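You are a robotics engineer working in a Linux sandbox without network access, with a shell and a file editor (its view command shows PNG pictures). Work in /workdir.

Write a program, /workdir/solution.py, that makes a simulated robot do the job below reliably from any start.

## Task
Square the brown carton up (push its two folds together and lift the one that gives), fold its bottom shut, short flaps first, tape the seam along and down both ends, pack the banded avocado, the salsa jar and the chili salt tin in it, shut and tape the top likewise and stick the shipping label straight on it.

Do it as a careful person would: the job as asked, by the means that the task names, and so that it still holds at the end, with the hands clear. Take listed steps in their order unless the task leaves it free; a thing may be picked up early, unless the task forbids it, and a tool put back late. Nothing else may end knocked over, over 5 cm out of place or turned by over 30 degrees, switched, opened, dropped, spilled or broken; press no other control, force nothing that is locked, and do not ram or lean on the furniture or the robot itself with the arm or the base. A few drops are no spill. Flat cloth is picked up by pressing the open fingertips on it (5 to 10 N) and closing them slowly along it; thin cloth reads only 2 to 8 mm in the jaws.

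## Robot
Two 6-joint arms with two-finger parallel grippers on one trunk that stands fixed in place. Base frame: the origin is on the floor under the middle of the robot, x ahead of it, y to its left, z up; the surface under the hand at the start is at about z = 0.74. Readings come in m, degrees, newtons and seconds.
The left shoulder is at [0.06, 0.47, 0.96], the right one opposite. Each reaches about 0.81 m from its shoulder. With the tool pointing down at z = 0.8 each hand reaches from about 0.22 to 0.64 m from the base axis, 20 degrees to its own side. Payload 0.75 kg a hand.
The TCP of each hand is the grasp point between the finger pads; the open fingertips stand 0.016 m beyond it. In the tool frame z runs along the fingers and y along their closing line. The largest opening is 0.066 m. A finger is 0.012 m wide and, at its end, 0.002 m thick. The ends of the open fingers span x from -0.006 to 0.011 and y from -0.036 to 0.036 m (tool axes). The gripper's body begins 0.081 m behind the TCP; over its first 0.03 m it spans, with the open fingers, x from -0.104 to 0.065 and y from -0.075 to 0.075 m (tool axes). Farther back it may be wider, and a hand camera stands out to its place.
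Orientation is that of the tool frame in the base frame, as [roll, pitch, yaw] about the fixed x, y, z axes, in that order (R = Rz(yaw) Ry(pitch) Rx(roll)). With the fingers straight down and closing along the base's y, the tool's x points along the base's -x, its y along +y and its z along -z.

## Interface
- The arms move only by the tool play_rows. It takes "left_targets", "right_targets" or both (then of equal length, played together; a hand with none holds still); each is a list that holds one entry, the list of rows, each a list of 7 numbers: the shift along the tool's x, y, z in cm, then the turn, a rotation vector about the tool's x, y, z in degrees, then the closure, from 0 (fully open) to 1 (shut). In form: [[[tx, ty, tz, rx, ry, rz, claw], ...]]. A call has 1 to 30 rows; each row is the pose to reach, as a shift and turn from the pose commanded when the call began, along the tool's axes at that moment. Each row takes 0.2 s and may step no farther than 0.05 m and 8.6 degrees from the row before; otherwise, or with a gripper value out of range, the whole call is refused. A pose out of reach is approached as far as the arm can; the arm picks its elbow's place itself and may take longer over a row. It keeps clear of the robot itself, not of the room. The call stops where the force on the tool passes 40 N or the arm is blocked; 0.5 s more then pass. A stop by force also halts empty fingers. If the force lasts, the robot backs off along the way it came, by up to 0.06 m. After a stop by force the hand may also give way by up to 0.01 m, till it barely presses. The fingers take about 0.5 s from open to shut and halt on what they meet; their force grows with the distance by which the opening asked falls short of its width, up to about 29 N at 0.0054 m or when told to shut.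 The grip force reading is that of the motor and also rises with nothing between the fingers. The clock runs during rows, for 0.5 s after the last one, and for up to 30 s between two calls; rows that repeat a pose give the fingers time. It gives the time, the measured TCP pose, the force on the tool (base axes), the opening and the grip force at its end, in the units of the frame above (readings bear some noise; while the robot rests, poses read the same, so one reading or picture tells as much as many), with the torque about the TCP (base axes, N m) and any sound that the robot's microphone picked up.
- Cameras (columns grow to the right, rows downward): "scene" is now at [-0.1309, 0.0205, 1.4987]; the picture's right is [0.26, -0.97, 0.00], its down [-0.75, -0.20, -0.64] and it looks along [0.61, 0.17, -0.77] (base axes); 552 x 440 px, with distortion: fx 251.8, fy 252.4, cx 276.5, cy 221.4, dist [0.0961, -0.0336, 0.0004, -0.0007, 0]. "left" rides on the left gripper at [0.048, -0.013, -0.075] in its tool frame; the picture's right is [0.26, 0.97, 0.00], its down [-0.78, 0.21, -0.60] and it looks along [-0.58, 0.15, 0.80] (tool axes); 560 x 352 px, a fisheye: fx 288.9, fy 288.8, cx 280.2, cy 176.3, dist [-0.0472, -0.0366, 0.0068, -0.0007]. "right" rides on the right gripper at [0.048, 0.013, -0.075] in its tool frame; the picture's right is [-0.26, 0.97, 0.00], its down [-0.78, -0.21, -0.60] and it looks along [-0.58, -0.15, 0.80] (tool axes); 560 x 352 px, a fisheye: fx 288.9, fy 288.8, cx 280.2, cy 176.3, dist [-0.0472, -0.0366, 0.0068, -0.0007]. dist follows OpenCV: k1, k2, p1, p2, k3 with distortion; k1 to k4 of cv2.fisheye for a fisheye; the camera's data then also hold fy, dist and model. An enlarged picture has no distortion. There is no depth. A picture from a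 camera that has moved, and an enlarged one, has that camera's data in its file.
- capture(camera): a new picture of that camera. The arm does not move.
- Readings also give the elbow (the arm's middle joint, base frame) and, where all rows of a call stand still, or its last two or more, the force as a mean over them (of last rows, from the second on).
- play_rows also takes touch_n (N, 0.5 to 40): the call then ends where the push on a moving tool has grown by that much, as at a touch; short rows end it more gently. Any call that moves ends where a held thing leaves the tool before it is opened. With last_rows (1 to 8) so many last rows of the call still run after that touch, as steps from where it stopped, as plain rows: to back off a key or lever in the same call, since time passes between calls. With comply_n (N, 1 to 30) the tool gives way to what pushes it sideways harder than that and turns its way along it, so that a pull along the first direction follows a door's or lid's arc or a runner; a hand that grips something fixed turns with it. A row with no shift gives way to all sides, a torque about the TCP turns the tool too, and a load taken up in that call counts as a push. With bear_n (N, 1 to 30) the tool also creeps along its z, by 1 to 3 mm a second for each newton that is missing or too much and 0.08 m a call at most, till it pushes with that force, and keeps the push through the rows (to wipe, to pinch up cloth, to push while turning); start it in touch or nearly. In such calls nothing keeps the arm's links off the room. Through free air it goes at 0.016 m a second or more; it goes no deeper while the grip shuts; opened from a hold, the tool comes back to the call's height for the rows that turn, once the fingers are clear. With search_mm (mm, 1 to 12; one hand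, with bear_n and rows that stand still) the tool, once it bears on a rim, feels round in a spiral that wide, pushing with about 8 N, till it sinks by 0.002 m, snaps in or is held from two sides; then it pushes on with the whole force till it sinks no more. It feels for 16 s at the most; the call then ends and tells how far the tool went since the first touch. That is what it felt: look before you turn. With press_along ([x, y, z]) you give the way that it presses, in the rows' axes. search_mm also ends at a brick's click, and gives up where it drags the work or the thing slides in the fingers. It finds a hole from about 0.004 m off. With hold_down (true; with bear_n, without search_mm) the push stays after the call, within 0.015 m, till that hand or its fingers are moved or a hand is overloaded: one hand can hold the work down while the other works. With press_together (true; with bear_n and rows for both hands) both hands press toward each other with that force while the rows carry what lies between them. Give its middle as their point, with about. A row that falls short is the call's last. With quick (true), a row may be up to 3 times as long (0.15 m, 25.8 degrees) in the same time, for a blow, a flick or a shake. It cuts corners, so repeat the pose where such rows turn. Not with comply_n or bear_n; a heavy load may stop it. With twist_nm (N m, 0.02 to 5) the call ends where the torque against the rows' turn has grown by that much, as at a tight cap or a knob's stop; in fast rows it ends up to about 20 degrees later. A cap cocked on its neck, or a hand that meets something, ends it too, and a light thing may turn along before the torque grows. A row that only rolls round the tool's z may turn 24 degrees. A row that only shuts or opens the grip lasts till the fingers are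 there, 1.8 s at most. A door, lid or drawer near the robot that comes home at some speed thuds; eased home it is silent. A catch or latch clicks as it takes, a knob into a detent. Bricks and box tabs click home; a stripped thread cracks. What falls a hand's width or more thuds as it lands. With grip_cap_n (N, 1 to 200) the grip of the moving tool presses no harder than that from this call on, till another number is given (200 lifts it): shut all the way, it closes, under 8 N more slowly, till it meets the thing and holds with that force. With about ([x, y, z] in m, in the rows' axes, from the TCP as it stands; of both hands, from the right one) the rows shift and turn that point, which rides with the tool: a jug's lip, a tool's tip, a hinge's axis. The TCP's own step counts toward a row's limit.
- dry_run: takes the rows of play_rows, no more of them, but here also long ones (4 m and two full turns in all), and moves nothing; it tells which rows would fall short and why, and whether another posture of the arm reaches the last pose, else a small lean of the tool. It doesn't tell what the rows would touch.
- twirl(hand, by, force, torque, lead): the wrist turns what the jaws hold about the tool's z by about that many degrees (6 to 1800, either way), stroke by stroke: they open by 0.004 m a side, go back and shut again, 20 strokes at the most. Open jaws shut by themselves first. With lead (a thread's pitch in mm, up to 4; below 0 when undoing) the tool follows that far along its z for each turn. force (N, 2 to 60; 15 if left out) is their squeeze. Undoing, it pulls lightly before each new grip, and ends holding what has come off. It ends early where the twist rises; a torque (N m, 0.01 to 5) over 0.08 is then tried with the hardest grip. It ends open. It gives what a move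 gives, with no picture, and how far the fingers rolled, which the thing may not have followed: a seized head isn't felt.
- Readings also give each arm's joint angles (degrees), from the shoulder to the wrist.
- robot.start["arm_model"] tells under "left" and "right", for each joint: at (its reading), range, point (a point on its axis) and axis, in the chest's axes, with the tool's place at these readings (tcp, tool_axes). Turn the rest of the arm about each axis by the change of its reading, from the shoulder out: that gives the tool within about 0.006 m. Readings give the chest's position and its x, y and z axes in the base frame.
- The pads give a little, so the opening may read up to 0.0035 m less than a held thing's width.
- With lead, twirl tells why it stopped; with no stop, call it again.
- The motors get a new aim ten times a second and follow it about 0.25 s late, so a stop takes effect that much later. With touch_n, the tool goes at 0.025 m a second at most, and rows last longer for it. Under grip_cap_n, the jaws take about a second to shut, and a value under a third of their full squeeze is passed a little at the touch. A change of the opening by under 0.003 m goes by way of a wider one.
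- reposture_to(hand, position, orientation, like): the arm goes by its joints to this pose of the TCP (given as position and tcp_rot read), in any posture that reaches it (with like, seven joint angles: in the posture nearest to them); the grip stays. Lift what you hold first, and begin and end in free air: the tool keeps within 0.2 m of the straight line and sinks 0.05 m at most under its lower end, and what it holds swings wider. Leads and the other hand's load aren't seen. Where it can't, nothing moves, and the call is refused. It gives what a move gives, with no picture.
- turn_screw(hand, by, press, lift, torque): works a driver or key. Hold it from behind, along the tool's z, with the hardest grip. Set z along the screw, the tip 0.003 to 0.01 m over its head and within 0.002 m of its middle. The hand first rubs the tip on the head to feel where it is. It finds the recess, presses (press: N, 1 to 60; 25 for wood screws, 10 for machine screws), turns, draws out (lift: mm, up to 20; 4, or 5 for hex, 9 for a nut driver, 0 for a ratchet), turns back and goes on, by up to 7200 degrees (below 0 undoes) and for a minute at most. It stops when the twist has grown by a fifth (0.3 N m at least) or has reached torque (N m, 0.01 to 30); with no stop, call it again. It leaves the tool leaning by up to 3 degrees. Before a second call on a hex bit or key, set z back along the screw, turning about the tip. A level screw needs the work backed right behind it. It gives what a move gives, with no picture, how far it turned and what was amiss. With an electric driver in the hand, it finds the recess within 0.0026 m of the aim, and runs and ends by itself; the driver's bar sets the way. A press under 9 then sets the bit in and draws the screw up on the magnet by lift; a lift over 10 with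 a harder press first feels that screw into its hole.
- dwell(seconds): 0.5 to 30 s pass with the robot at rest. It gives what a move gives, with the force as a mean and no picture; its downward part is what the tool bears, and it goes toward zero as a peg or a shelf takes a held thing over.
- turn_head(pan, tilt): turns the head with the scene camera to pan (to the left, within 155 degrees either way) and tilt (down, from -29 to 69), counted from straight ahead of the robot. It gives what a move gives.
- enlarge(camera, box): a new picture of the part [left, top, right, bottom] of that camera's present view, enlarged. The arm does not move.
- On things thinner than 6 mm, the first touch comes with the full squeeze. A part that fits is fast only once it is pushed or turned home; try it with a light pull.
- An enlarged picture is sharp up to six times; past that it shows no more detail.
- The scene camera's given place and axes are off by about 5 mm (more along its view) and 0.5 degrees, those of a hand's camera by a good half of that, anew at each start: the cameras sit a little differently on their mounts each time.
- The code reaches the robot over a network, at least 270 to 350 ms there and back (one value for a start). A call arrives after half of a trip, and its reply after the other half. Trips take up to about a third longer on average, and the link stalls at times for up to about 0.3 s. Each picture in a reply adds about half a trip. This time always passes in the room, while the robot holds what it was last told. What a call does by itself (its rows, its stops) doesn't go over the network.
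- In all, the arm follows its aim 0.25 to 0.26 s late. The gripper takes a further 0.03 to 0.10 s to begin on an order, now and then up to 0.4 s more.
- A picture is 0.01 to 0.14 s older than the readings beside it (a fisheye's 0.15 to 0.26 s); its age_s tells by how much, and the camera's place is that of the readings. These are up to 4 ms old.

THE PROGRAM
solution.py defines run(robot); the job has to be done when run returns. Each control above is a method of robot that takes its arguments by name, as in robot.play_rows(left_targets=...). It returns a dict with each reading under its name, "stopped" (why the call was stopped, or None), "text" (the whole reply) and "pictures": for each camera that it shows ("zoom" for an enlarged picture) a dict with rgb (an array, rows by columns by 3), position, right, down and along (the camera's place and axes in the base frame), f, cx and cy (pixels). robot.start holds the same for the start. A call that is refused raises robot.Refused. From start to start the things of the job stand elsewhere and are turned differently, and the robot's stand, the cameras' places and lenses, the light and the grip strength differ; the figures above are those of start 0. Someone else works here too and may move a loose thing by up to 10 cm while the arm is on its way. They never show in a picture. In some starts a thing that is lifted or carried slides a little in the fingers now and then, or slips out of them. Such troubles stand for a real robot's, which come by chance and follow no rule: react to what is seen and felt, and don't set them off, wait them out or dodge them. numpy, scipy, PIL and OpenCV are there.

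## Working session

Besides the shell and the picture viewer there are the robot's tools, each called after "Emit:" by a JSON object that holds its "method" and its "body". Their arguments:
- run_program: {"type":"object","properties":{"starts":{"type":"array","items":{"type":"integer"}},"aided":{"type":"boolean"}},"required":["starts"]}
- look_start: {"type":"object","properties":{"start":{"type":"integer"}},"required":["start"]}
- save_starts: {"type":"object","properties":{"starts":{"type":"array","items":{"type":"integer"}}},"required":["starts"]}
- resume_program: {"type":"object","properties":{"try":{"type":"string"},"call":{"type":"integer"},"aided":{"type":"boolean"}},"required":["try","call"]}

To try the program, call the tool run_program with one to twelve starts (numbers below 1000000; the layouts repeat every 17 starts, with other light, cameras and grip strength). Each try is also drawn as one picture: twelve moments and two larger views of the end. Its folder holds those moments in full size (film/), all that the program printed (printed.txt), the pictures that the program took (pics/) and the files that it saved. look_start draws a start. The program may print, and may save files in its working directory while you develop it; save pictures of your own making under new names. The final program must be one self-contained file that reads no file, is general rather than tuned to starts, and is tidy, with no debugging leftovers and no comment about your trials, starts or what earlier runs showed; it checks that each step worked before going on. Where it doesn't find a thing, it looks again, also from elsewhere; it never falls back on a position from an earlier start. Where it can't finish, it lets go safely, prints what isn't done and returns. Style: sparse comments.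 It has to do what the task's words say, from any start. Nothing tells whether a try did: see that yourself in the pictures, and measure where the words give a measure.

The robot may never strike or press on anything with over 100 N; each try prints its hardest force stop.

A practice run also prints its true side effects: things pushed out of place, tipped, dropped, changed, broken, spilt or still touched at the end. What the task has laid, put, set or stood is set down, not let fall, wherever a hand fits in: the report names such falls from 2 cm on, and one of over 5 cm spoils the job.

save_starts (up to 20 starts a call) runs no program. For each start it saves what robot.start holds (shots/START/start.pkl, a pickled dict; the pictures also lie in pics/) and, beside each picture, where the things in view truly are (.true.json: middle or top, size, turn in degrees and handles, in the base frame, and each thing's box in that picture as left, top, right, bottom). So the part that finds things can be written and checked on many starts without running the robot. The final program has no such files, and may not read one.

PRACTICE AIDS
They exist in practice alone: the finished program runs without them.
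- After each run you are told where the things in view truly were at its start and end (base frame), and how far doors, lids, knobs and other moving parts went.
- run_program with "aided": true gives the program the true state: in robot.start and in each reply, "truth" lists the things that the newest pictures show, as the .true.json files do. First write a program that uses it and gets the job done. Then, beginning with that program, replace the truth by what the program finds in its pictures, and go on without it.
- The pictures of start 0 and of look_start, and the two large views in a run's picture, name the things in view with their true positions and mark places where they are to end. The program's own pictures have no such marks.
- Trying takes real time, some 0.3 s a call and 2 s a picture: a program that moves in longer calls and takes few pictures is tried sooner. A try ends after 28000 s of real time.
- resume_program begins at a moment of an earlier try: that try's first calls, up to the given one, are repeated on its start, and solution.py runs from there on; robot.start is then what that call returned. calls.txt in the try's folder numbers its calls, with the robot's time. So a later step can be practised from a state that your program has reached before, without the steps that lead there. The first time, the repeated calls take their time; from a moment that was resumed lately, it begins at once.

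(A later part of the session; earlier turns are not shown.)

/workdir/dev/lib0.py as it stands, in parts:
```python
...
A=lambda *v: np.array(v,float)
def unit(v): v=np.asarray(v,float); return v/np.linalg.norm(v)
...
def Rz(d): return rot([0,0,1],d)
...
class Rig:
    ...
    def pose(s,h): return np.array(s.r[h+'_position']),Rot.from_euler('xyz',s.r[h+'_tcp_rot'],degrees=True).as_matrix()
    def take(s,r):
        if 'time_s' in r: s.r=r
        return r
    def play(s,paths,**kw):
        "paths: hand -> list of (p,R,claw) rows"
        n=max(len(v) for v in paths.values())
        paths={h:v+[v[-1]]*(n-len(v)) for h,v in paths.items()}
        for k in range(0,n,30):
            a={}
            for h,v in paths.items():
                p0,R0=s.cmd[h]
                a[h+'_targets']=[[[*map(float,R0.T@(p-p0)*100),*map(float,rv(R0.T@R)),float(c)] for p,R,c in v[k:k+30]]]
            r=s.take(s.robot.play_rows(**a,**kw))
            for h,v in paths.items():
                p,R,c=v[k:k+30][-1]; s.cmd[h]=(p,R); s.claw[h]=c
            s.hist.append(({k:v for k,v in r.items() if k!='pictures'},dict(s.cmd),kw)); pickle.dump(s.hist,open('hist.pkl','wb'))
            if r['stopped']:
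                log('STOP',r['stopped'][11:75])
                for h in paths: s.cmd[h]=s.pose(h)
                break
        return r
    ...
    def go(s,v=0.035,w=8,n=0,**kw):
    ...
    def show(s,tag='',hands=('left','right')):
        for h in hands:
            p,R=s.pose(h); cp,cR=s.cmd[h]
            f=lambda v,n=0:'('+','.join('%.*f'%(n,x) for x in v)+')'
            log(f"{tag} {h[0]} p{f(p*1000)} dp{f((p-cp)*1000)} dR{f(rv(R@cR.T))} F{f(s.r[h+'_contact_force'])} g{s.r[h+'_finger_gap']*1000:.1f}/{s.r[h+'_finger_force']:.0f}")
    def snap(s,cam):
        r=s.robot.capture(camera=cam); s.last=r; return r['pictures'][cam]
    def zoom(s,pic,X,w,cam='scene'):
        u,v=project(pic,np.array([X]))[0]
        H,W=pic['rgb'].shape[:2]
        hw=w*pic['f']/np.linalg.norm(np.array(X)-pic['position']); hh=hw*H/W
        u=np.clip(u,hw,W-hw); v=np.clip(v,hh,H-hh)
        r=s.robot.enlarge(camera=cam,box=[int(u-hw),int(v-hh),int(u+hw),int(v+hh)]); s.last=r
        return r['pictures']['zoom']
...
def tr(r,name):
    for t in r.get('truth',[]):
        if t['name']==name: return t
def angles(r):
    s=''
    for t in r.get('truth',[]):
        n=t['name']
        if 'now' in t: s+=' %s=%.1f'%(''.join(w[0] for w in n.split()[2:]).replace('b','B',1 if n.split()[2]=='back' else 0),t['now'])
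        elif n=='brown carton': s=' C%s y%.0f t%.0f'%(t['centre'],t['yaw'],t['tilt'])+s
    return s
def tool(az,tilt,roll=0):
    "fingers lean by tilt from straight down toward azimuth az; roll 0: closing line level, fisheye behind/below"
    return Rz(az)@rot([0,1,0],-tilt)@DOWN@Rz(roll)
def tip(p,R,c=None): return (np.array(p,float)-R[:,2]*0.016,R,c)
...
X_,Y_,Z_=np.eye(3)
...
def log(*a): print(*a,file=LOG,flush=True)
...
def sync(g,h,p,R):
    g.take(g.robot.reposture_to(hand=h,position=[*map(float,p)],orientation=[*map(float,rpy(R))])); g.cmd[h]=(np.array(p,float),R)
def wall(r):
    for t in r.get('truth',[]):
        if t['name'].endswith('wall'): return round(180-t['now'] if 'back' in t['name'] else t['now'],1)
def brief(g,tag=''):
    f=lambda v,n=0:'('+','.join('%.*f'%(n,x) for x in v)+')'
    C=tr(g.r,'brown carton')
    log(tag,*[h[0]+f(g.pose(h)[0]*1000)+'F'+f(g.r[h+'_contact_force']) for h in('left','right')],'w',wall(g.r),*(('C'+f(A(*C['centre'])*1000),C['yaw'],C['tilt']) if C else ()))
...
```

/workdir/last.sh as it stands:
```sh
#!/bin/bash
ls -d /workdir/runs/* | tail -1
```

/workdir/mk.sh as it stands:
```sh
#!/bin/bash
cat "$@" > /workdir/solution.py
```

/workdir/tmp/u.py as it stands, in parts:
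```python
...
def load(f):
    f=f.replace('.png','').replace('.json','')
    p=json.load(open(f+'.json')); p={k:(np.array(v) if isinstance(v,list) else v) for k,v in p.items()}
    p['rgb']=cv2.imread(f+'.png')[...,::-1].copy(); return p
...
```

View /workdir/runs/011_start4/film.png

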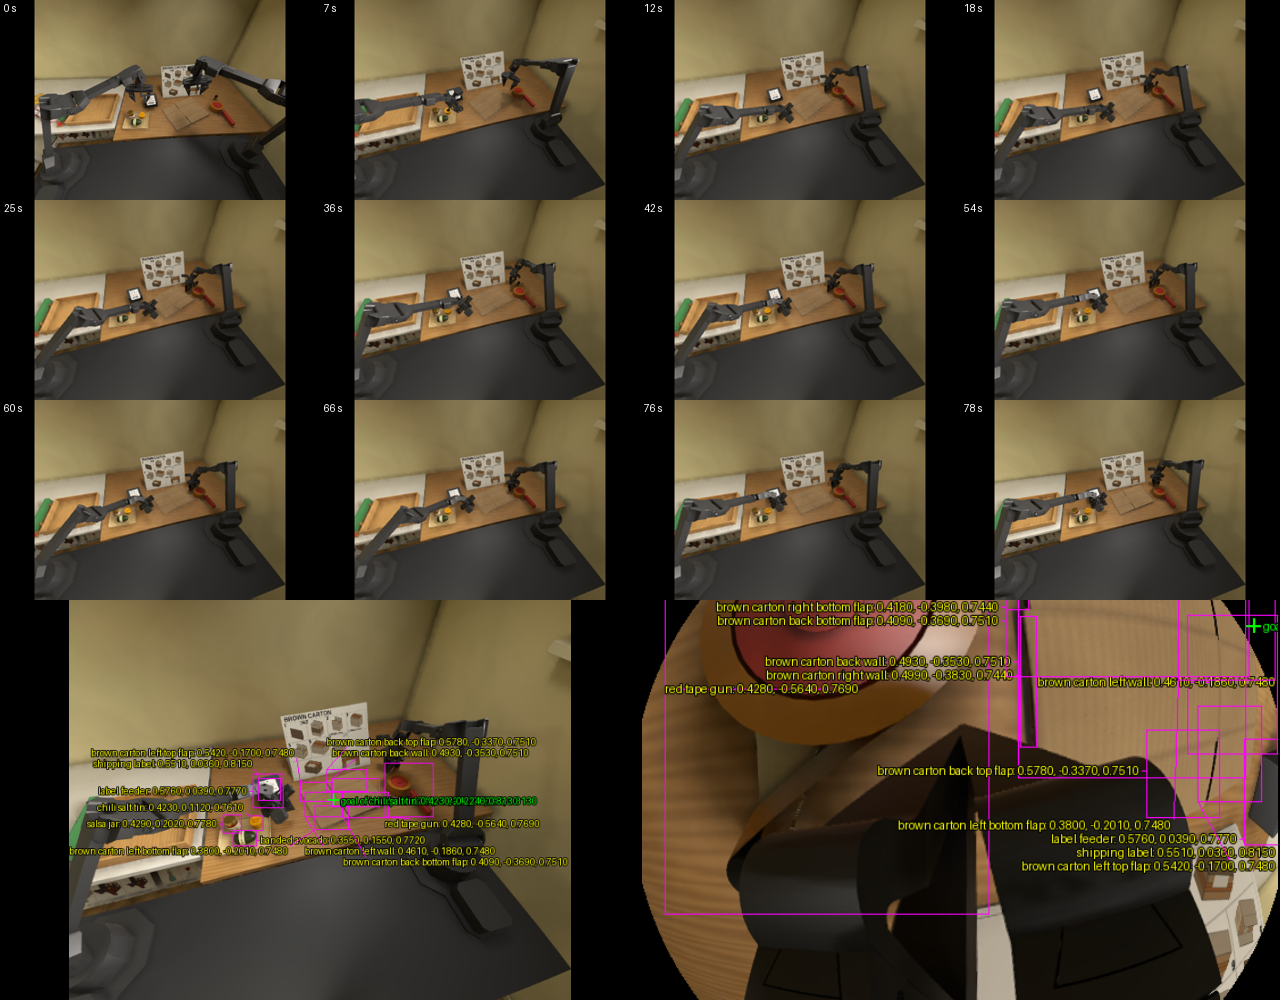

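```bash
cd /workdir && cat > tmp/lay.py <<'E'
import json,glob,cv2,numpy as np,sys
sys.path.insert(0,'dev')
from lib0 import Rz
S=330
def px(p): return (int((0.42-p[1])*S),int((0.86-p[0])*S))
ims=[]
for s in range(17):
    T={}
    for f in glob.glob(f'shots/{s}/pics/*.true.json'):
        for t in json.load(open(f))['things']: T[t['name']]=t
    im=np.full((int(.72*S),int(1.2*S),3),255,np.uint8)
    def box(c,sz,yaw,col,off=(0,0)):
        R=Rz(yaw)[:2,:2]; P=[np.array(c[:2])+R@(np.array([a*sz[0]/2,b*sz[1]/2])+off) for a,b in((1,1),(1,-1),(-1,-1),(-1,1))]
        cv2.polylines(im,[np.array([px(p) for p in P])],True,col,1)
    for x in np.arange(.2,.85,.1): cv2.line(im,px((x,1)),px((x,-1)),(235,235,235))
    for y in np.arange(-.7,.45,.1): cv2.line(im,px((0,y)),px((1,y)),(235,235,235) if abs(y)>.01 else (190,190,190))
    for sy in(.47,-.47): cv2.circle(im,px((.06,sy)),int(.59*S),(200,230,200))
    for n,t in T.items():
        if n=='brown carton': box(t['centre'],(.34,.24),t['yaw'],(0,90,160),(.07,0)); box(t['centre'],(.14,.101),t['yaw'],(0,90,160),(-.03,0))
        elif 'carton' in n and 'size' not in t or 'inside' in n: continue
        elif 'gun' in n:
            R=Rz(t['yaw'])[:2,:2]; c=np.array(t['centre'][:2])
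            cv2.circle(im,px(c+R@[.0335,.0075]),int(.055*S),(0,0,220)); cv2.circle(im,px(c+R@[.1415,-.0505]),int(.012*S),(0,0,0)); box(c,(.12,.022),t['yaw'],(0,0,220),(-.093,-.0175))
        elif 'size' in t: box(t['centre'],t['size'],t['yaw'],(0,140,0) if 'avo' in n else (200,0,0) if 'jar' in n else (80,80,80))
    cv2.putText(im,str(s),(5,18),0,.6,(0,0,0)); cv2.rectangle(im,(0,0),(im.shape[1]-1,im.shape[0]-1),(0,0,0))
    ims.append(im)
while len(ims)%4: ims.append(ims[0]*0)
cv2.imwrite('tmp/lay.png',np.vstack([np.hstack(ims[i:i+4]) for i in range(0,len(ims),4)]))
print(T.keys())
E
python3 tmp/lay.py
```

```text
dict_keys(['brown carton', 'banded avocado', 'brown carton inside', 'salsa jar', 'chili salt tin', 'shipping label', 'brown carton left wall', 'brown carton left bottom flap', 'goods tray', 'brown carton left top flap', 'brown carton front bottom flap', 'brown carton front top flap', 'brown carton back wall', 'label feeder', 'brown carton back bottom flap', 'brown carton back top flap'])
```

View /workdir/tmp/lay.png

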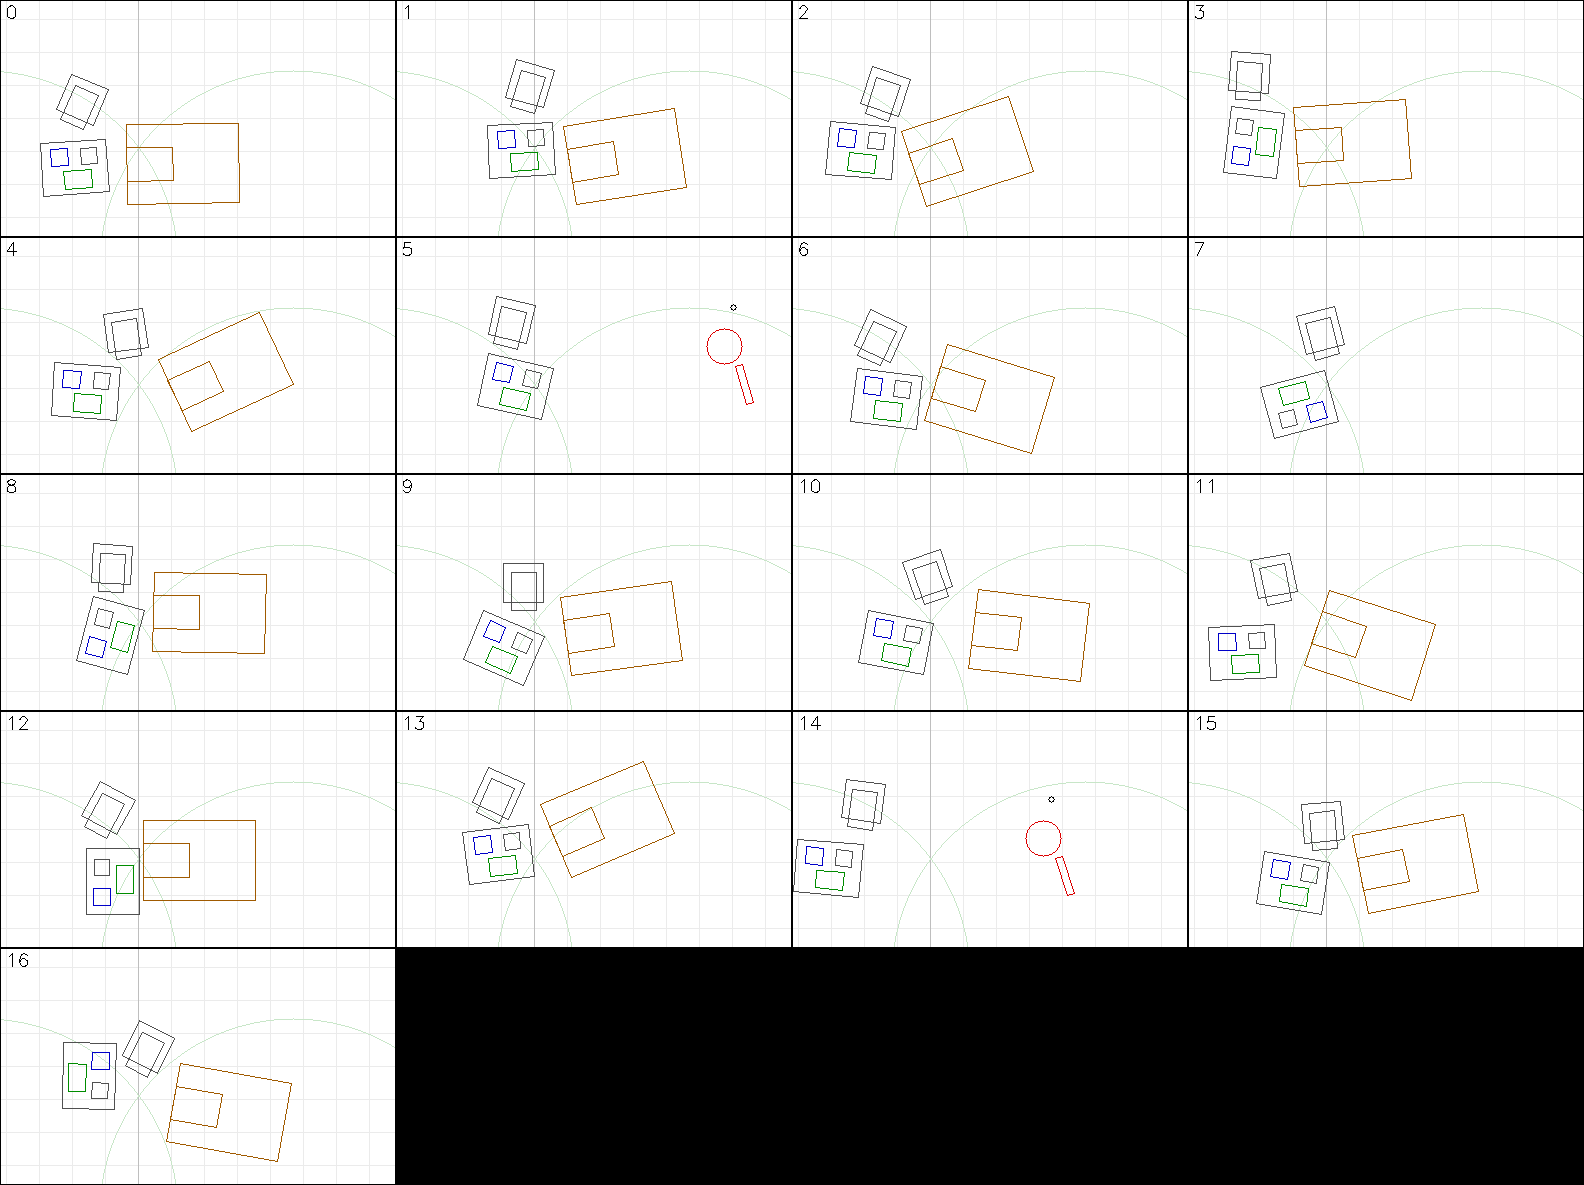

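```bash
cd /workdir && cat >> dev/lib0.py <<'E'
def bear(g,h,f,d=(0,0,-1),n=8,hold=False):
    r=g.go(**{h:(None,None)},n=n,bear_n=f,press_along=[*map(float,g.cmd[h][1].T@unit(d))],**({'hold_down':True} if hold else {}))
    return r
def rel(g,h,d,**kw): return g.go(**{h:(g.cmd[h][0]+np.array(d,float),None)},**kw)
E
cat > dev/p2.py <<'E'
def run(robot):
    g=Rig(robot)
    g.take(robot.turn_head(pan=-15,tilt=50))
    sync(g,'left',[0.36,0.05,0.9],tool(-90,35,90)); sync(g,'right',[0.35,-0.4,0.9],tool(80,0))
    p=g.snap('scene'); g.r['truth']=g.last['truth']
    C=tr(g.r,'brown carton'); c=A(*C['centre']); u=Rz(C['yaw'])[:,0]; c[2]=0
    RL,RR=tool(C['yaw'],40,90),tool(C['yaw']+180,2,0)
    a,b=c-0.1*u,c+0.24*u
    g.go(left=tip(a-0.012*u+Z_*0.8,RL,1),right=tip(b+0.025*u+Z_*0.8,RR,0.3))
    g.go(left=tip(a-0.012*u+Z_*0.752,RL),right=tip(b+0.025*u+Z_*0.752,RR),v=0.01); brief(g,'low')
    r=bear(g,'right',5); log(r['text']); brief(g,'bear r'); zr=g.pose('right')[0][2]
    rel(g,'right',[0,0,0.001],n=3); brief(g,'after')
    for i in range(6):
        e=zr+0.002-g.pose('right')[0][2]
        if abs(e)<0.001: break
        rel(g,'right',[0,0,e],n=2); brief(g,'trim')
    r=bear(g,'left',15,hold=True); log(r['text']); brief(g,'bear l')
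    for i in range(12):
        p0=g.pose('right')[0]
        rel(g,'right',-0.008*u,n=2); brief(g,'in')
        if i>2 and (p0-g.pose('right')[0])@u<0.004: break
    rel(g,'right',0.025*Z_,v=0.006); brief(g,'lift')
    for i in range(6):
        rel(g,'right',-0.005*u,n=2); brief(g,'push')
        if wall(g.r)>8: break
    g.zoom(p,c+0.07*u+0.78*Z_,0.27)
E
./mk.sh dev/lib0.py dev/p2.py
```

```text
(no output)
```

Emit:
{"method": "run_program", "body": {"starts": [11], "aided": true}}

```text
start 11: the program ran to its end; ended at 44 s after 33 calls; force stops 0; side effects: none; picture: runs/013_start11/film.png
truly, at the start (base frame, m): brown carton middle [0.363, -0.066, 0.742], turned -108.0 degrees; banded avocado middle [0.284, 0.246, 0.772], turned -88.0 degrees; brown carton inside top [0.321, -0.052, 0.813], turned -108.0 degrees; salsa jar middle [0.351, 0.301, 0.778], turned -88.0 degrees; chili salt tin middle [0.355, 0.211, 0.761], turned -88.0 degrees; shipping label middle [0.526, 0.154, 0.815], turned -79.0 degrees; brown carton left bottom flap middle [0.294, -0.012, 0.748], turned to 0.0 degrees (shut 90.0, open 0.0); brown carton front bottom flap middle [0.281, -0.04, 0.742], turned to 0.0 degrees (shut 90.0, open 0.0); goods tray middle [0.319, 0.255, 0.746], turned -88.0 degrees; brown carton back bottom flap middle [0.239, -0.173, 0.751], turned to 0.0 degrees (shut 90.0, open 0.0); brown carton left wall middle [0.372, -0.037, 0.748], turned to 2.0 degrees (shut 90.0, open 0.0); brown carton back wall middle [0.321, -0.199, 0.751], turned to 178.0 degrees (shut 90.0, open 0.0); label feeder middle [0.551, 0.159, 0.777], turned -79.0 degrees; brown carton left top flap middle [0.451, -0.062, 0.748], turned to 0.0 degrees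 (shut 90.0, open 0.0); brown carton front top flap middle [0.446, -0.092, 0.742], turned to 0.0 degrees (shut 90.0, open 0.0); brown carton back top flap middle [0.403, -0.225, 0.751], turned to 0.0 degrees (shut 90.0, open 0.0)
truly, at the end (base frame, m): brown carton middle [0.363, -0.066, 0.742], turned -108.0 degrees; banded avocado middle [0.284, 0.246, 0.772], turned -88.0 degrees; brown carton inside top [0.321, -0.052, 0.813], turned -108.0 degrees; salsa jar middle [0.351, 0.301, 0.778], turned -88.0 degrees; chili salt tin middle [0.355, 0.211, 0.761], turned -88.0 degrees; shipping label middle [0.526, 0.154, 0.815], turned -79.0 degrees; brown carton back wall middle [0.321, -0.199, 0.751], turned to 178.0 degrees (shut 90.0, open 0.0); brown carton back top flap middle [0.403, -0.225, 0.751], turned to 0.0 degrees (shut 90.0, open 0.0); brown carton left wall middle [0.372, -0.037, 0.748], turned to 2.0 degrees (shut 90.0, open 0.0); brown carton left bottom flap middle [0.294, -0.012, 0.748], turned to 0.0 degrees (shut 90.0, open 0.0); brown carton front bottom flap middle [0.281, -0.04, 0.742], turned to 0.0 degrees (shut 90.0, open 0.0); brown carton back bottom flap middle [0.239, -0.173, 0.751], turned to 0.0 degrees (shut 90.0, open 0.0); brown carton left top flap middle [0.451, -0.062, 0.748], turned to 0.0 degrees (shut 90.0, open 0.0); red tape gun middle [0.395, -0.406, 0.769], turned 26.0 degrees; brown carton front top flap middle [0.446, -0.092, 0.742], turned to 0.0 degrees (shut 90.0, open 0.0); label feeder middle [0.551, 0.159, 0.777], turned -79.0 degrees
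truly, parts that move: brown carton left bottom flap turns from 90 (shut) to 0 (open) degrees: 0 at the start, 0 to 0 on the way, 0 at the end; brown carton front bottom flap turns from 90 (shut) to 0 (open) degrees: 0 at the start, 0 to 0 on the way, 0 at the end; brown carton back bottom flap turns from 90 (shut) to 0 (open) degrees: 0 at the start, 0 to 0 on the way, 0 at the end; brown carton left wall turns from 90 (shut) to 0 (open) degrees: 2 at the start, 2 to 2 on the way, 2 at the end; brown carton back wall turns from 90 (shut) to 0 (open) degrees: 178 at the start, 178 to 178 on the way, 178 at the end; brown carton left top flap turns from 90 (shut) to 0 (open) degrees: 0 at the start, 0 to 0 on the way, 0 at the end; brown carton front top flap turns from 90 (shut) to 0 (open) degrees: 0 at the start, 0 to 0 on the way, 0 at the end; brown carton back top flap turns from 90 (shut) to 0 (open) degrees: 0 at the start, 0 to 0 on the way, 0 at the end
```

```bash
cd /workdir && cut -c1-900 $(./last.sh)/log.txt
```

```text
low l(373,53,850)F(-6,5,3) r(315,-360,839)F(2,0,3) w 2.0 C(363,-66,742) -108.0 0
time_s: 12.8
left_position: [0.3735, 0.0528, 0.8503]
left_tcp_rot: [144.4, 1.3, -7.3]
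left_contact_force: [-5.1, 4.5, 2.3]
left_mean force: [-4.7, 4.62, 2.37]
left_torque: [0.11, 0.11, -0.15]
left_finger_gap: 0.0
left_finger_force: 25.8
left_joint angles: [42.4, 30.8, 0.0, 94.7, 45.6, 42.9, -175.7]
left_elbow: [0.211, 0.3319, 1.1869]
right_position: [0.3146, -0.3603, 0.8245]
right_tcp_rot: [179.7, 0.6, -103.9]
right_contact_force: [0.8, -0.1, 4.3]
right_mean force: [1.24, 0.12, 3.93]
right_torque: [-0.12, 0.23, 0.07]
right_finger_gap: 0.0464
right_finger_force: 0.1
right_joint angles: [22.8, 4.7, 0.0, 135.3, 1.1, 39.9, -54.2]
right_elbow: [0.1381, -0.4371, 1.2541]
right joints allow a turn about the tool's z of: [230.0, -120.0]
chest position: [0.0, 0.0, 0.9601]
chest axes: [[1.0, 0.0, 0.0], [0.0, 1.0, 0.0], [0.0, 0.0, 1.0]]
head pan, tilt: [-14.9, 50.0]
bear r l(374,53,850)F(-5,4,2) r(315,-360,824)F(1,-0,4) w 2.0 C(363,-66,742) -108.0 0
after l(374,53,850)F(-4,4,3) r(314,-360,824)F(0,0,3) w 2.0 C(363,-66,742) -108.0 0
trim l(374,52,850)F(-4,4,2) r(314,-360,824)F(1,1,-1) w 2.0 C(363,-66,742) -108.0 0
trim l(374,52,850)F(-3,3,2) r(312,-361,824)F(4,1,-5) w 2.0 C(363,-66,742) -108.0 0
trim l(374,52,850)F(-4,4,2) r(312,-361,825)F(4,2,-7) w 2.0 C(363,-66,742) -108.0 0
trim l(374,52,850)F(-3,3,2) r(311,-362,827)F(2,1,-6) w 2.0 C(363,-66,742) -108.0 0
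time_s: 20.1
left_position: [0.3732, 0.0524, 0.843]
left_tcp_rot: [145.0, 1.7, -6.9]
left_contact_force: [-5.4, 6.7, 2.2]
left_mean force: [-4.64, 5.04, 2.16]
left_still pressing with: 15
left_torque: [-0.02, 0.19, -0.06]
left_finger_gap: 0.0
left_finger_force: 26.4
left_joint angles: [42.5, 31.7, 0.0, 94.5, 45.3, 42.4, -175.2]
left_elbow: [0.214, 0.3291, 1.1839]
left hand out of reach, approached as far as the arm can: row 2 (row 2: joint 6 at its end (1 is at the shoulder); short by 0.0 m and 0.0 degrees)
right_position: [0.311, -0.3617, 0.8269]
right_tcp_rot: [178.9, 0.1, -103.9]
right_contact_force: [1.7, 0.5, -6.1]
right_mean force: [2.04, 0.65, -5.96]
right_torque: [0.05, -0.23, 0.01]
right_finger_gap: 0.0464
right_finger_force: 0.1
right_joint angles: [22.8, 4.2, 0.0, 135.3, 1.0, 41.4, -54.1]
right_elbow: [0.135, -0.4379, 1.2549]
left joints allow a turn about the tool's z of: [0.0, -350.0]
chest position: [0.0, 0.0, 0.9601]
chest axes: [[1.0, 0.0, 0.0], [0.0, 1.0, 0.0], [0.0, 0.0, 1.0]]
head pan, tilt: [-14.9, 50.0]
bear l l(373,52,843)F(-5,7,2) r(311,-362,827)F(2,0,-6) w 2.0 C(363,-66,742) -108.0 0
in l(373,52,843)F(-6,6,3) r(313,-355,830)F(-4,-2,-2) w 2.0 C(363,-66,742) -108.0 0
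in l(374,52,843)F(-5,5,2) r(315,-347,830)F(-5,-4,0) w 2.0 C(363,-66,742) -108.0 0
in l(374,52,843)F(-5,5,2) r(317,-339,830)F(-6,-3,0) w 2.0 C(363,-66,742) -108.0 0
in l(374,52,843)F(-5,5,2) r(319,-332,829)F(-6,-4,1) w 2.0 C(363,-66,742) -108.0 0
in l(374,52,843)F(-4,4,2) r(321,-324,830)F(-5,-4,0) w 2.0 C(363,-66,742) -108.0 0
in l(374,51,843)F(-3,3,2) r(323,-317,828)F(-5,-3,1) w 2.0 C(363,-66,742) -108.0 0
in l(374,51,843)F(-3,4,2) r(324,-308,829)F(-6,-4,1) w 2.0 C(363,-66,742) -108.0 0
in l(374,51,843)F(-3,4,2) r(326,-301,828)F(-5,-3,1) w 2.0 C(363,-66,742) -108.0 0
in l(374,51,843)F(-3,3,2) r(329,-293,828)F(-6,-4,-0) w 2.0 C(363,-66,742) -108.0 0
in l(374,51,843)F(-4,2,2) r(330,-286,828)F(-5,-4,0) w 2.0 C(363,-66,742) -108.0 0
in l(374,51,843)F(-2,3,2) r(333,-278,828)F(-6,-3,1) w 2.0 C(363,-66,742) -108.0 0
in l(374,51,843)F(-2,3,2) r(335,-270,827)F(-6,-4,0) w 2.0 C(363,-66,742) -108.0 0
lift l(374,51,843)F(-3,2,2) r(333,-270,845)F(1,0,-5) w 2.0 C(363,-66,742) -108.0 0
push l(374,51,843)F(-2,3,1) r(335,-266,848)F(-2,-2,-3) w 2.0 C(363,-66,742) -108.0 0
push l(374,51,843)F(-2,3,2) r(338,-260,852)F(-5,-4,-0) w 2.0 C(363,-66,742) -108.0 0
push l(374,51,843)F(-2,2,1) r(339,-254,852)F(-5,-5,1) w 2.0 C(363,-66,742) -108.0 0
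push l(374,51,843)F(-2,3,1) r(340,-250,851)F(-6,-6,1) w 2.0 C(363,-66,742) -108.0 0
push l(374,51,842)F(-2,2,2) r(341,-246,851)F(-6,-5,0) w 2.0 C(363,-66,742) -108.0 0
push l(374,51,842)F(-2,2,2) r(343,-241,851)F(-5,-5,-0) w 2.0 C(363,-66,742) -108.0 0
```

```bash
cd /workdir && python3 - <<'E'
s=open('dev/lib0.py').read()
s=s.replace("""            if r['stopped']:
                log('STOP',r['stopped'][11:75])""","""            if 'out of reach' in r['text']: log('REACH',[l[:160] for l in r['text'].split('\\n') if 'out of reach' in l])
            if r['stopped']:
                log('STOP',r['stopped'][11:75])""")
open('dev/lib0.py','w').write(s)
E
sed -i 's/tool(-90,35,90)/tool(-90,35,-90)/; s/tool(C\[.yaw.\],40,90)/tool(C["yaw"],40,-90)/; s/ log(r\[.text.\]);//g' dev/p2.py && ./mk.sh dev/lib0.py dev/p2.py
```

```text
(no output)
```

Emit:
{"method": "run_program", "body": {"starts": [11], "aided": true}}

```text
start 11: the program ran to its end; ended at 36 s after 26 calls; force stops 0; side effects: gk carton is still touched; gk carton back is still touched; picture: runs/014_start11/film.png
truly, at the start (base frame, m): brown carton middle [0.363, -0.066, 0.742], turned -108.0 degrees; banded avocado middle [0.284, 0.246, 0.772], turned -88.0 degrees; brown carton inside top [0.321, -0.052, 0.813], turned -108.0 degrees; salsa jar middle [0.351, 0.301, 0.778], turned -88.0 degrees; chili salt tin middle [0.355, 0.211, 0.761], turned -88.0 degrees; shipping label middle [0.526, 0.154, 0.815], turned -79.0 degrees; brown carton left bottom flap middle [0.294, -0.012, 0.748], turned to 0.0 degrees (shut 90.0, open 0.0); brown carton front bottom flap middle [0.281, -0.04, 0.742], turned to 0.0 degrees (shut 90.0, open 0.0); goods tray middle [0.319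, 0.255, 0.746], turned -88.0 degrees; brown carton back bottom flap middle [0.239, -0.173, 0.751], turned to 0.0 degrees (shut 90.0, open 0.0); brown carton left wall middle [0.372, -0.037, 0.748], turned to 2.0 degrees (shut 90.0, open 0.0); brown carton back wall middle [0.321, -0.199, 0.751], turned to 178.0 degrees (shut 90.0, open 0.0); label feeder middle [0.551, 0.159, 0.777], turned -79.0 degrees; brown carton left top flap middle [0.451, -0.062, 0.748], turned to 0.0 degrees (shut 90.0, open 0.0); brown carton front top flap middle [0.446, -0.092, 0.742], turned to 0.0 degrees (shut 90.0, open 0.0); brown carton back top flap middle [0.403, -0.225, 0.751], turned to 0.0 degrees (shut 90.0, open 0.0)
truly, at the end (base frame, m): brown carton middle [0.367, -0.051, 0.749], turned -105.0 degrees; banded avocado middle [0.284, 0.246, 0.772], turned -88.0 degrees; brown carton inside top [0.325, -0.038, 0.821], turned -105.0 degrees; salsa jar middle [0.351, 0.301, 0.778], turned -88.0 degrees; chili salt tin middle [0.355, 0.211, 0.761], turned -88.0 degrees; shipping label middle [0.526, 0.154, 0.815], turned -79.0 degrees; brown carton right wall middle [0.322, -0.215, 0.755], turned to 2.0 degrees (shut 90.0, open 0.0); brown carton left wall middle [0.375, -0.022, 0.754], turned to 2.0 degrees (shut 90.0, open 0.0); brown carton back wall middle [0.33, -0.186, 0.761], turned to 178.0 degrees (shut 90.0, open 0.0); brown carton right bottom flap middle [0.242, -0.193, 0.756], turned to -0.0 degrees (shut 90.0, open 0.0); brown carton left bottom flap middle [0.296, 0.0, 0.755], turned to 0.0 degrees (shut 90.0, open 0.0); brown carton right top flap middle [0.401, -0.237, 0.754], turned to 0.0 degrees (shut 90.0, open 0.0); brown carton left top flap middle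 [0.455, -0.044, 0.753], turned to 0.0 degrees (shut 90.0, open 0.0); brown carton back bottom flap middle [0.247, -0.163, 0.762], turned to 0.0 degrees (shut 90.0, open 0.0); brown carton front bottom flap middle [0.284, -0.028, 0.75], turned to -0.0 degrees (shut 90.0, open 0.0); brown carton back top flap middle [0.413, -0.209, 0.76], turned to 0.0 degrees (shut 90.0, open 0.0)
truly, parts that move: brown carton left bottom flap turns from 90 (shut) to 0 (open) degrees: 0 at the start, 0 to 0 on the way, 0 at the end; brown carton front bottom flap turns from 90 (shut) to 0 (open) degrees: 0 at the start, 0 to 0 on the way, -0 at the end; brown carton back bottom flap turns from 90 (shut) to 0 (open) degrees: 0 at the start, 0 to 0 on the way, 0 at the end; brown carton left wall turns from 90 (shut) to 0 (open) degrees: 2 at the start, 2 to 2 on the way, 2 at the end; brown carton back wall turns from 90 (shut) to 0 (open) degrees: 178 at the start, 178 to 178 on the way, 178 at the end; brown carton left top flap turns from 90 (shut) to 0 (open) degrees: 0 at the start, 0 to 0 on the way, 0 at the end; brown carton front top flap turns from 90 (shut) to 0 (open) degrees: 0 at the start, 0 to 0 on the way, -0 at the end; brown carton back top flap turns from 90 (shut) to 0 (open) degrees: 0 at the start, 0 to 0 on the way, 0 at the end
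```

```bash
cd /workdir && cut -c1-300 $(./last.sh)/log.txt
```

```text
low l(395,55,761)F(-10,10,9) r(280,-319,768)F(2,1,4) w 2.0 C(363,-66,742) -108.0 0
bear r l(396,54,761)F(-7,8,9) r(280,-319,758)F(1,-0,7) w 2.0 C(363,-66,742) -108.0 0
after l(396,54,761)F(-8,7,8) r(280,-319,758)F(-0,-0,5) w 2.0 C(363,-66,742) -108.0 0
trim l(396,54,761)F(-8,7,8) r(280,-319,758)F(2,2,-2) w 2.0 C(363,-66,742) -108.0 0
trim l(396,54,761)F(-7,7,8) r(278,-320,758)F(3,2,-6) w 2.0 C(363,-66,742) -108.0 0
trim l(396,54,761)F(-6,7,7) r(278,-320,759)F(4,2,-7) w 2.0 C(363,-66,742) -108.0 0
bear l l(397,54,760)F(-12,14,16) r(278,-321,760)F(3,2,-7) w 2.0 C(363,-66,742) -108.0 0
in l(397,54,760)F(-12,14,18) r(278,-315,761)F(-4,-3,0) w 2.0 C(363,-66,742) -108.0 0
in l(397,53,760)F(-12,13,17) r(282,-307,762)F(-4,-3,2) w 2.0 C(363,-66,742) -108.0 0
in l(397,53,760)F(-12,13,16) r(284,-299,761)F(-4,-4,2) w 2.0 C(363,-66,742) -108.0 0
in l(397,53,760)F(-11,11,16) r(286,-292,762)F(-4,-4,3) w 2.0 C(364,-59,742) -107.0 0
in l(397,53,760)F(-9,11,17) r(288,-286,761)F(-4,-5,2) w 2.0 C(364,-53,743) -107.0 1
in l(397,53,760)F(-9,11,18) r(290,-285,760)F(-8,-11,7) w 2.0 C(364,-53,744) -106.0 1
lift l(397,53,760)F(-9,12,19) r(288,-283,778)F(-2,-4,-7) w 2.0 C(364,-53,750) -106.0 2
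push l(397,53,760)F(-9,12,18) r(290,-283,780)F(-6,-12,-0) w 2.0 C(364,-53,750) -106.0 2
push l(398,53,760)F(-9,11,18) r(291,-283,781)F(-10,-18,3) w 2.0 C(364,-53,750) -106.0 2
push l(398,53,760)F(-10,11,18) r(291,-283,780)F(-12,-22,4) w 2.0 C(365,-53,750) -106.0 2
push l(398,53,760)F(-9,11,17) r(292,-283,779)F(-13,-25,4) w 2.0 C(365,-53,750) -106.0 2
push l(398,54,760)F(-9,12,18) r(293,-282,777)F(-15,-29,5) w 2.0 C(366,-52,749) -106.0 2
push l(399,55,760)F(-9,13,18) r(295,-282,776)F(-16,-32,5) w 2.0 C(367,-51,749) -105.0 1
```

```bash
cd /workdir && cat >> dev/lib0.py <<'E'
def rise(g,h,z,n=6):
    for i in range(n):
        e=z-g.pose(h)[0][2]
        if abs(e)<0.001: break
        rel(g,h,[0,0,e],n=2)
def away(g):
    g.take(g.robot.turn_head(pan=100,tilt=-20)); g.snap('scene')
E
cat > dev/p2.py <<'E'
def run(robot):
    g=Rig(robot)
    g.take(robot.turn_head(pan=-15,tilt=50))
    for tl,cl,tr_,rr,hr in ((40,1,2,0,0.001),(35,0.95,2,0,0.001),(40,1,35,90,0.005)):
        sync(g,'left',[0.36,0.05,0.85],tool(-90,35,-90)); sync(g,'right',[0.3,-0.35,0.85],tool(80,tr_,rr))
        p=g.snap('scene'); g.r['truth']=g.last['truth']
        C=tr(g.r,'brown carton'); c=A(*C['centre']); u=Rz(C['yaw'])[:,0]; c[2]=0
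        RL,RR=tool(C['yaw'],tl,-90),tool(C['yaw']+180,tr_,rr)
        a,b=c-0.1*u,c+0.24*u
        g.go(left=tip(a-0.015*u+Z_*0.8,RL,cl),right=tip(b+0.03*u+Z_*0.8,RR,1 if rr else 0.3))
        g.go(left=tip(a-0.015*u+Z_*0.752,RL),right=tip(b+0.03*u+Z_*0.748,RR),v=0.01)
        bear(g,'right',5); rise(g,'right',g.pose('right')[0][2]+hr)
        bear(g,'left',4); brief(g,'down')
        for i in range(8):
            rel(g,'left',0.006*u,n=2)
            if (A(*tr(g.r,'brown carton')['centre'])-c)@u>0.003: break
        bear(g,'left',15,hold=True); brief(g,'bear l')
        c=A(*tr(g.r,'brown carton')['centre'])
        for i in range(12):
            p0=g.pose('right')[0]
            rel(g,'right',-0.005*u+(0 if rr else 0.0007*Z_),n=1)
            if i>2 and (p0-g.pose('right')[0])@u<0.002: break
        brief(g,'in')
        rel(g,'right',0.025*Z_-0.005*u,v=0.006); brief(g,'lift')
        for i in range(4):
            rel(g,'right',-0.007*u+0.002*Z_,n=2); brief(g,'push')
            if wall(g.r)>6: break
        if wall(g.r)>6: g.zoom(p,c+0.07*u+0.78*Z_,0.27); break
        rel(g,'right',0.04*u-0.02*Z_,v=0.01)
        g.go(left=(g.cmd['left'][0]-0.02*u+0.06*Z_,None),right=(g.cmd['right'][0]+0.02*u+0.06*Z_,None),v=0.02)
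    away(g)
E
./mk.sh dev/lib0.py dev/p2.py
```

```text
(no output)
```

Emit:
{"method": "run_program", "body": {"starts": [11], "aided": true}}

```text
start 11: the program ran to its end; ended at 117 s after 83 calls; force stops 0; side effects: none; picture: runs/015_start11/film.png
truly, at the start (base frame, m): brown carton middle [0.363, -0.066, 0.742], turned -108.0 degrees; banded avocado middle [0.284, 0.246, 0.772], turned -88.0 degrees; brown carton inside top [0.321, -0.052, 0.813], turned -108.0 degrees; salsa jar middle [0.351, 0.301, 0.778], turned -88.0 degrees; chili salt tin middle [0.355, 0.211, 0.761], turned -88.0 degrees; shipping label middle [0.526, 0.154, 0.815], turned -79.0 degrees; brown carton left bottom flap middle [0.294, -0.012, 0.748], turned to 0.0 degrees (shut 90.0, open 0.0); brown carton front bottom flap middle [0.281, -0.04, 0.742], turned to 0.0 degrees (shut 90.0, open 0.0); goods tray middle [0.319, 0.255, 0.746], turned -88.0 degrees; brown carton back bottom flap middle [0.239, -0.173, 0.751], turned to 0.0 degrees (shut 90.0, open 0.0); brown carton left wall middle [0.372, -0.037, 0.748], turned to 2.0 degrees (shut 90.0, open 0.0); brown carton back wall middle [0.321, -0.199, 0.751], turned to 178.0 degrees (shut 90.0, open 0.0); label feeder middle [0.551, 0.159, 0.777], turned -79.0 degrees; brown carton left top flap middle [0.451, -0.062, 0.748], turned to 0.0 degrees (shut 90.0, open 0.0); brown carton front top flap middle [0.446, -0.092, 0.742], turned to 0.0 degrees (shut 90.0, open 0.0); brown carton back top flap middle [0.403, -0.225, 0.751], turned to 0.0 degrees (shut 90.0, open 0.0)
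truly, at the end (base frame, m): brown carton middle [0.338, -0.088, 0.742], turned -106.0 degrees; banded avocado middle [0.284, 0.246, 0.772], turned -88.0 degrees; brown carton inside top [0.296, -0.076, 0.814], turned -106.0 degrees; salsa jar middle [0.351, 0.301, 0.778], turned -88.0 degrees; chili salt tin middle [0.355, 0.211, 0.761], turned -88.0 degrees; shipping label middle [0.526, 0.154, 0.815], turned -79.0 degrees; brown carton left wall middle [0.347, -0.059, 0.748], turned to 2.0 degrees (shut 90.0, open 0.0); brown carton left bottom flap middle [0.267, -0.037, 0.748], turned to 0.0 degrees (shut 90.0, open 0.0); brown carton left top flap middle [0.426, -0.082, 0.748], turned to 0.0 degrees (shut 90.0, open 0.0); brown carton right wall middle [0.292, -0.252, 0.744], turned to 2.0 degrees (shut 90.0, open 0.0); brown carton front bottom flap middle [0.255, -0.065, 0.742], turned to 0.4 degrees (shut 90.0, open 0.0); brown carton back wall middle [0.3, -0.223, 0.751], turned to 178.0 degrees (shut 90.0, open 0.0); brown carton right bottom flap middle [0.212, -0.229, 0.744], turned to -0.1 degrees (shut 90.0, open 0.0); brown carton front top flap middle [0.421, -0.112, 0.742], turned to 0.1 degrees (shut 90.0, open 0.0); red tape gun middle [0.397, -0.414, 0.769], turned 26.0 degrees; brown carton back bottom flap middle [0.217, -0.199, 0.75], turned to 0.6 degrees (shut 90.0, open 0.0)
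truly, parts that move: brown carton left bottom flap turns from 90 (shut) to 0 (open) degrees: 0 at the start, 0 to 0 on the way, 0 at the end; brown carton front bottom flap turns from 90 (shut) to 0 (open) degrees: 0 at the start, 0 to 0.4 on the way, 0.4 at the end; brown carton back bottom flap turns from 90 (shut) to 0 (open) degrees: 0 at the start, 0 to 3 on the way, 0.6 at the end; brown carton left wall turns from 90 (shut) to 0 (open) degrees: 2 at the start, 2 to 2 on the way, 2 at the end; brown carton back wall turns from 90 (shut) to 0 (open) degrees: 178 at the start, 178 to 178 on the way, 178 at the end; brown carton left top flap turns from 90 (shut) to 0 (open) degrees: 0 at the start, 0 to 0 on the way, 0 at the end; brown carton front top flap turns from 90 (shut) to 0 (open) degrees: 0 at the start, 0 to 0.1 on the way, 0.1 at the end; brown carton back top flap turns from 90 (shut) to 0 (open) degrees: 0 at the start, -0.1 to 0 on the way, -0 at the end
```

```bash
cd /workdir && cut -c1-300 $(./last.sh)/log.txt
```

```text
down l(396,56,761)F(-7,7,8) r(279,-324,758)F(1,2,1) w 2.0 C(363,-66,742) -108.0 0
bear l l(401,31,761)F(-8,15,17) r(278,-324,757)F(1,1,0) w 2.0 C(348,-71,742) -104.0 0
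in l(402,29,761)F(-6,13,16) r(281,-309,758)F(-6,-8,2) w 2.0 C(348,-73,742) -105.0 0
lift l(404,28,761)F(-4,9,16) r(280,-308,776)F(-3,-7,-8) w 2.0 C(349,-73,747) -105.0 3
push l(408,31,761)F(-4,12,17) r(283,-305,779)F(-6,-11,-4) w 2.0 C(353,-71,748) -105.0 3
push l(412,34,761)F(-2,12,17) r(286,-300,782)F(-7,-14,-1) w 2.0 C(357,-67,749) -105.0 4
push l(417,38,761)F(1,13,16) r(289,-295,785)F(-9,-18,3) w 2.0 C(362,-63,750) -106.0 4
push l(421,41,761)F(1,13,16) r(291,-291,787)F(-11,-21,4) w 2.0 C(365,-60,750) -106.0 5
down l(375,47,762)F(-7,7,7) r(278,-338,758)F(-1,1,6) w 2.0 C(348,-76,742) -105.0 0
bear l l(381,27,762)F(-9,17,15) r(278,-338,758)F(0,1,4) w 2.0 C(347,-80,742) -106.0 0
in l(381,26,762)F(-6,14,17) r(280,-320,759)F(-5,-6,1) w 2.0 C(347,-81,742) -106.0 0
lift l(381,26,762)F(-5,13,15) r(279,-318,777)F(-0,-3,-7) w 2.0 C(347,-81,747) -106.0 3
push l(382,26,762)F(-7,16,17) r(281,-317,780)F(-4,-10,-4) w 2.0 C(348,-81,748) -106.0 3
push l(382,26,762)F(-6,15,16) r(282,-316,782)F(-7,-16,-0) w 2.0 C(348,-81,748) -105.0 4
push l(382,26,762)F(-6,16,18) r(284,-315,784)F(-11,-23,1) w 2.0 C(349,-81,749) -105.0 4
push l(383,27,762)F(-7,16,18) r(286,-313,784)F(-12,-27,3) w 2.0 C(350,-80,749) -105.0 4
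down l(375,43,760)F(-7,6,9) r(270,-351,758)F(1,-1,-6) w 2.0 C(346,-81,742) -105.0 0
bear l l(381,17,760)F(-9,17,15) r(271,-351,758)F(0,1,-5) w 2.0 C(328,-87,742) -101.0 0
in l(384,15,760)F(-3,11,16) r(273,-340,758)F(-6,-11,3) w 2.0 C(334,-88,742) -105.0 0
lift l(386,16,761)F(-5,12,18) r(274,-336,779)F(-3,-11,-7) w 2.0 C(337,-87,748) -105.0 3
push l(391,19,761)F(-1,12,16) r(275,-331,780)F(-4,-13,-7) w 2.0 C(340,-83,748) -106.0 3
push l(396,22,761)F(-1,14,16) r(276,-326,781)F(-6,-15,-7) w 2.0 C(344,-80,748) -107.0 4
push l(399,25,760)F(-1,14,17) r(276,-322,782)F(-6,-17,-6) w 2.0 C(346,-77,748) -107.0 4
push l(401,27,760)F(0,16,19) r(278,-320,781)F(-9,-22,-5) w 2.0 C(348,-76,748) -107.0 3
```

```bash
cd /workdir && cat > dev/p2.py <<'E'
def tipzoom(g,h,w=0.03):
    p=g.snap(h); P,R=g.pose(h); return g.zoom(p,P+R[:,2]*0.016,w,h)
def run(robot):
    g=Rig(robot)
    g.take(robot.turn_head(pan=-15,tilt=50))
    for k,(gl,gr) in enumerate(((3.5,11),(3.5,14),(0,12.5),(6,12.5))):
        sync(g,'left',[0.36,0.0,0.85],tool(-65,38,-90)); sync(g,'right',[0.48,-0.42,0.87],tool(115,35,90))
        p=g.snap('scene'); g.r['truth']=g.last['truth']
        C=tr(g.r,'brown carton'); c=A(*C['centre']); u=Rz(C['yaw'])[:,0]; c[2]=0
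        RL,RR=tool(C['yaw'],38,-90),tool(C['yaw']+180,35,90)
        a,b=c-0.1*u,c+0.24*u
        g.go(left=tip(a-0.02*u+Z_*0.79,RL,1-gl/66),right=tip(b+0.018*u+Z_*0.79,RR,1-gr/66))
        g.go(left=tip(a-0.02*u+Z_*0.752,RL),right=tip(b+0.018*u+Z_*0.752,RR),v=0.01)
        bear(g,'right',3); bear(g,'left',20,hold=True); brief(g,'down')
        for i in range(14):
            p0=g.pose('right')[0]; c0=A(*tr(g.r,'brown carton')['centre'])
            rel(g,'right',-0.008*u,n=2)
            if (c-c0)@u>0.004 and (p0-g.pose('right')[0])@u<0.003: break
        brief(g,'in'); g.show('')
        if k==0: tipzoom(g,'left'); tipzoom(g,'right'); g.snap('scene')
        rel(g,'right',-0.012*u,n=2); brief(g,'push')
        for i in range(3):
            rel(g,'right',0.009*Z_-0.003*u,v=0.004); brief(g,'lift')
        if wall(g.r)<4: rel(g,'right',-0.012*u,n=2); brief(g,'push')
        if wall(g.r)>6: g.zoom(p,c+0.07*u+0.78*Z_,0.27); break
        rel(g,'right',0.04*u-0.02*Z_,v=0.01)
        g.go(left=(g.cmd['left'][0]-0.02*u+0.06*Z_,None),right=(g.cmd['right'][0]+0.0*u+0.08*Z_,None),v=0.02)
    away(g)
E
./mk.sh dev/lib0.py dev/p2.py
```

```text
(no output)
```

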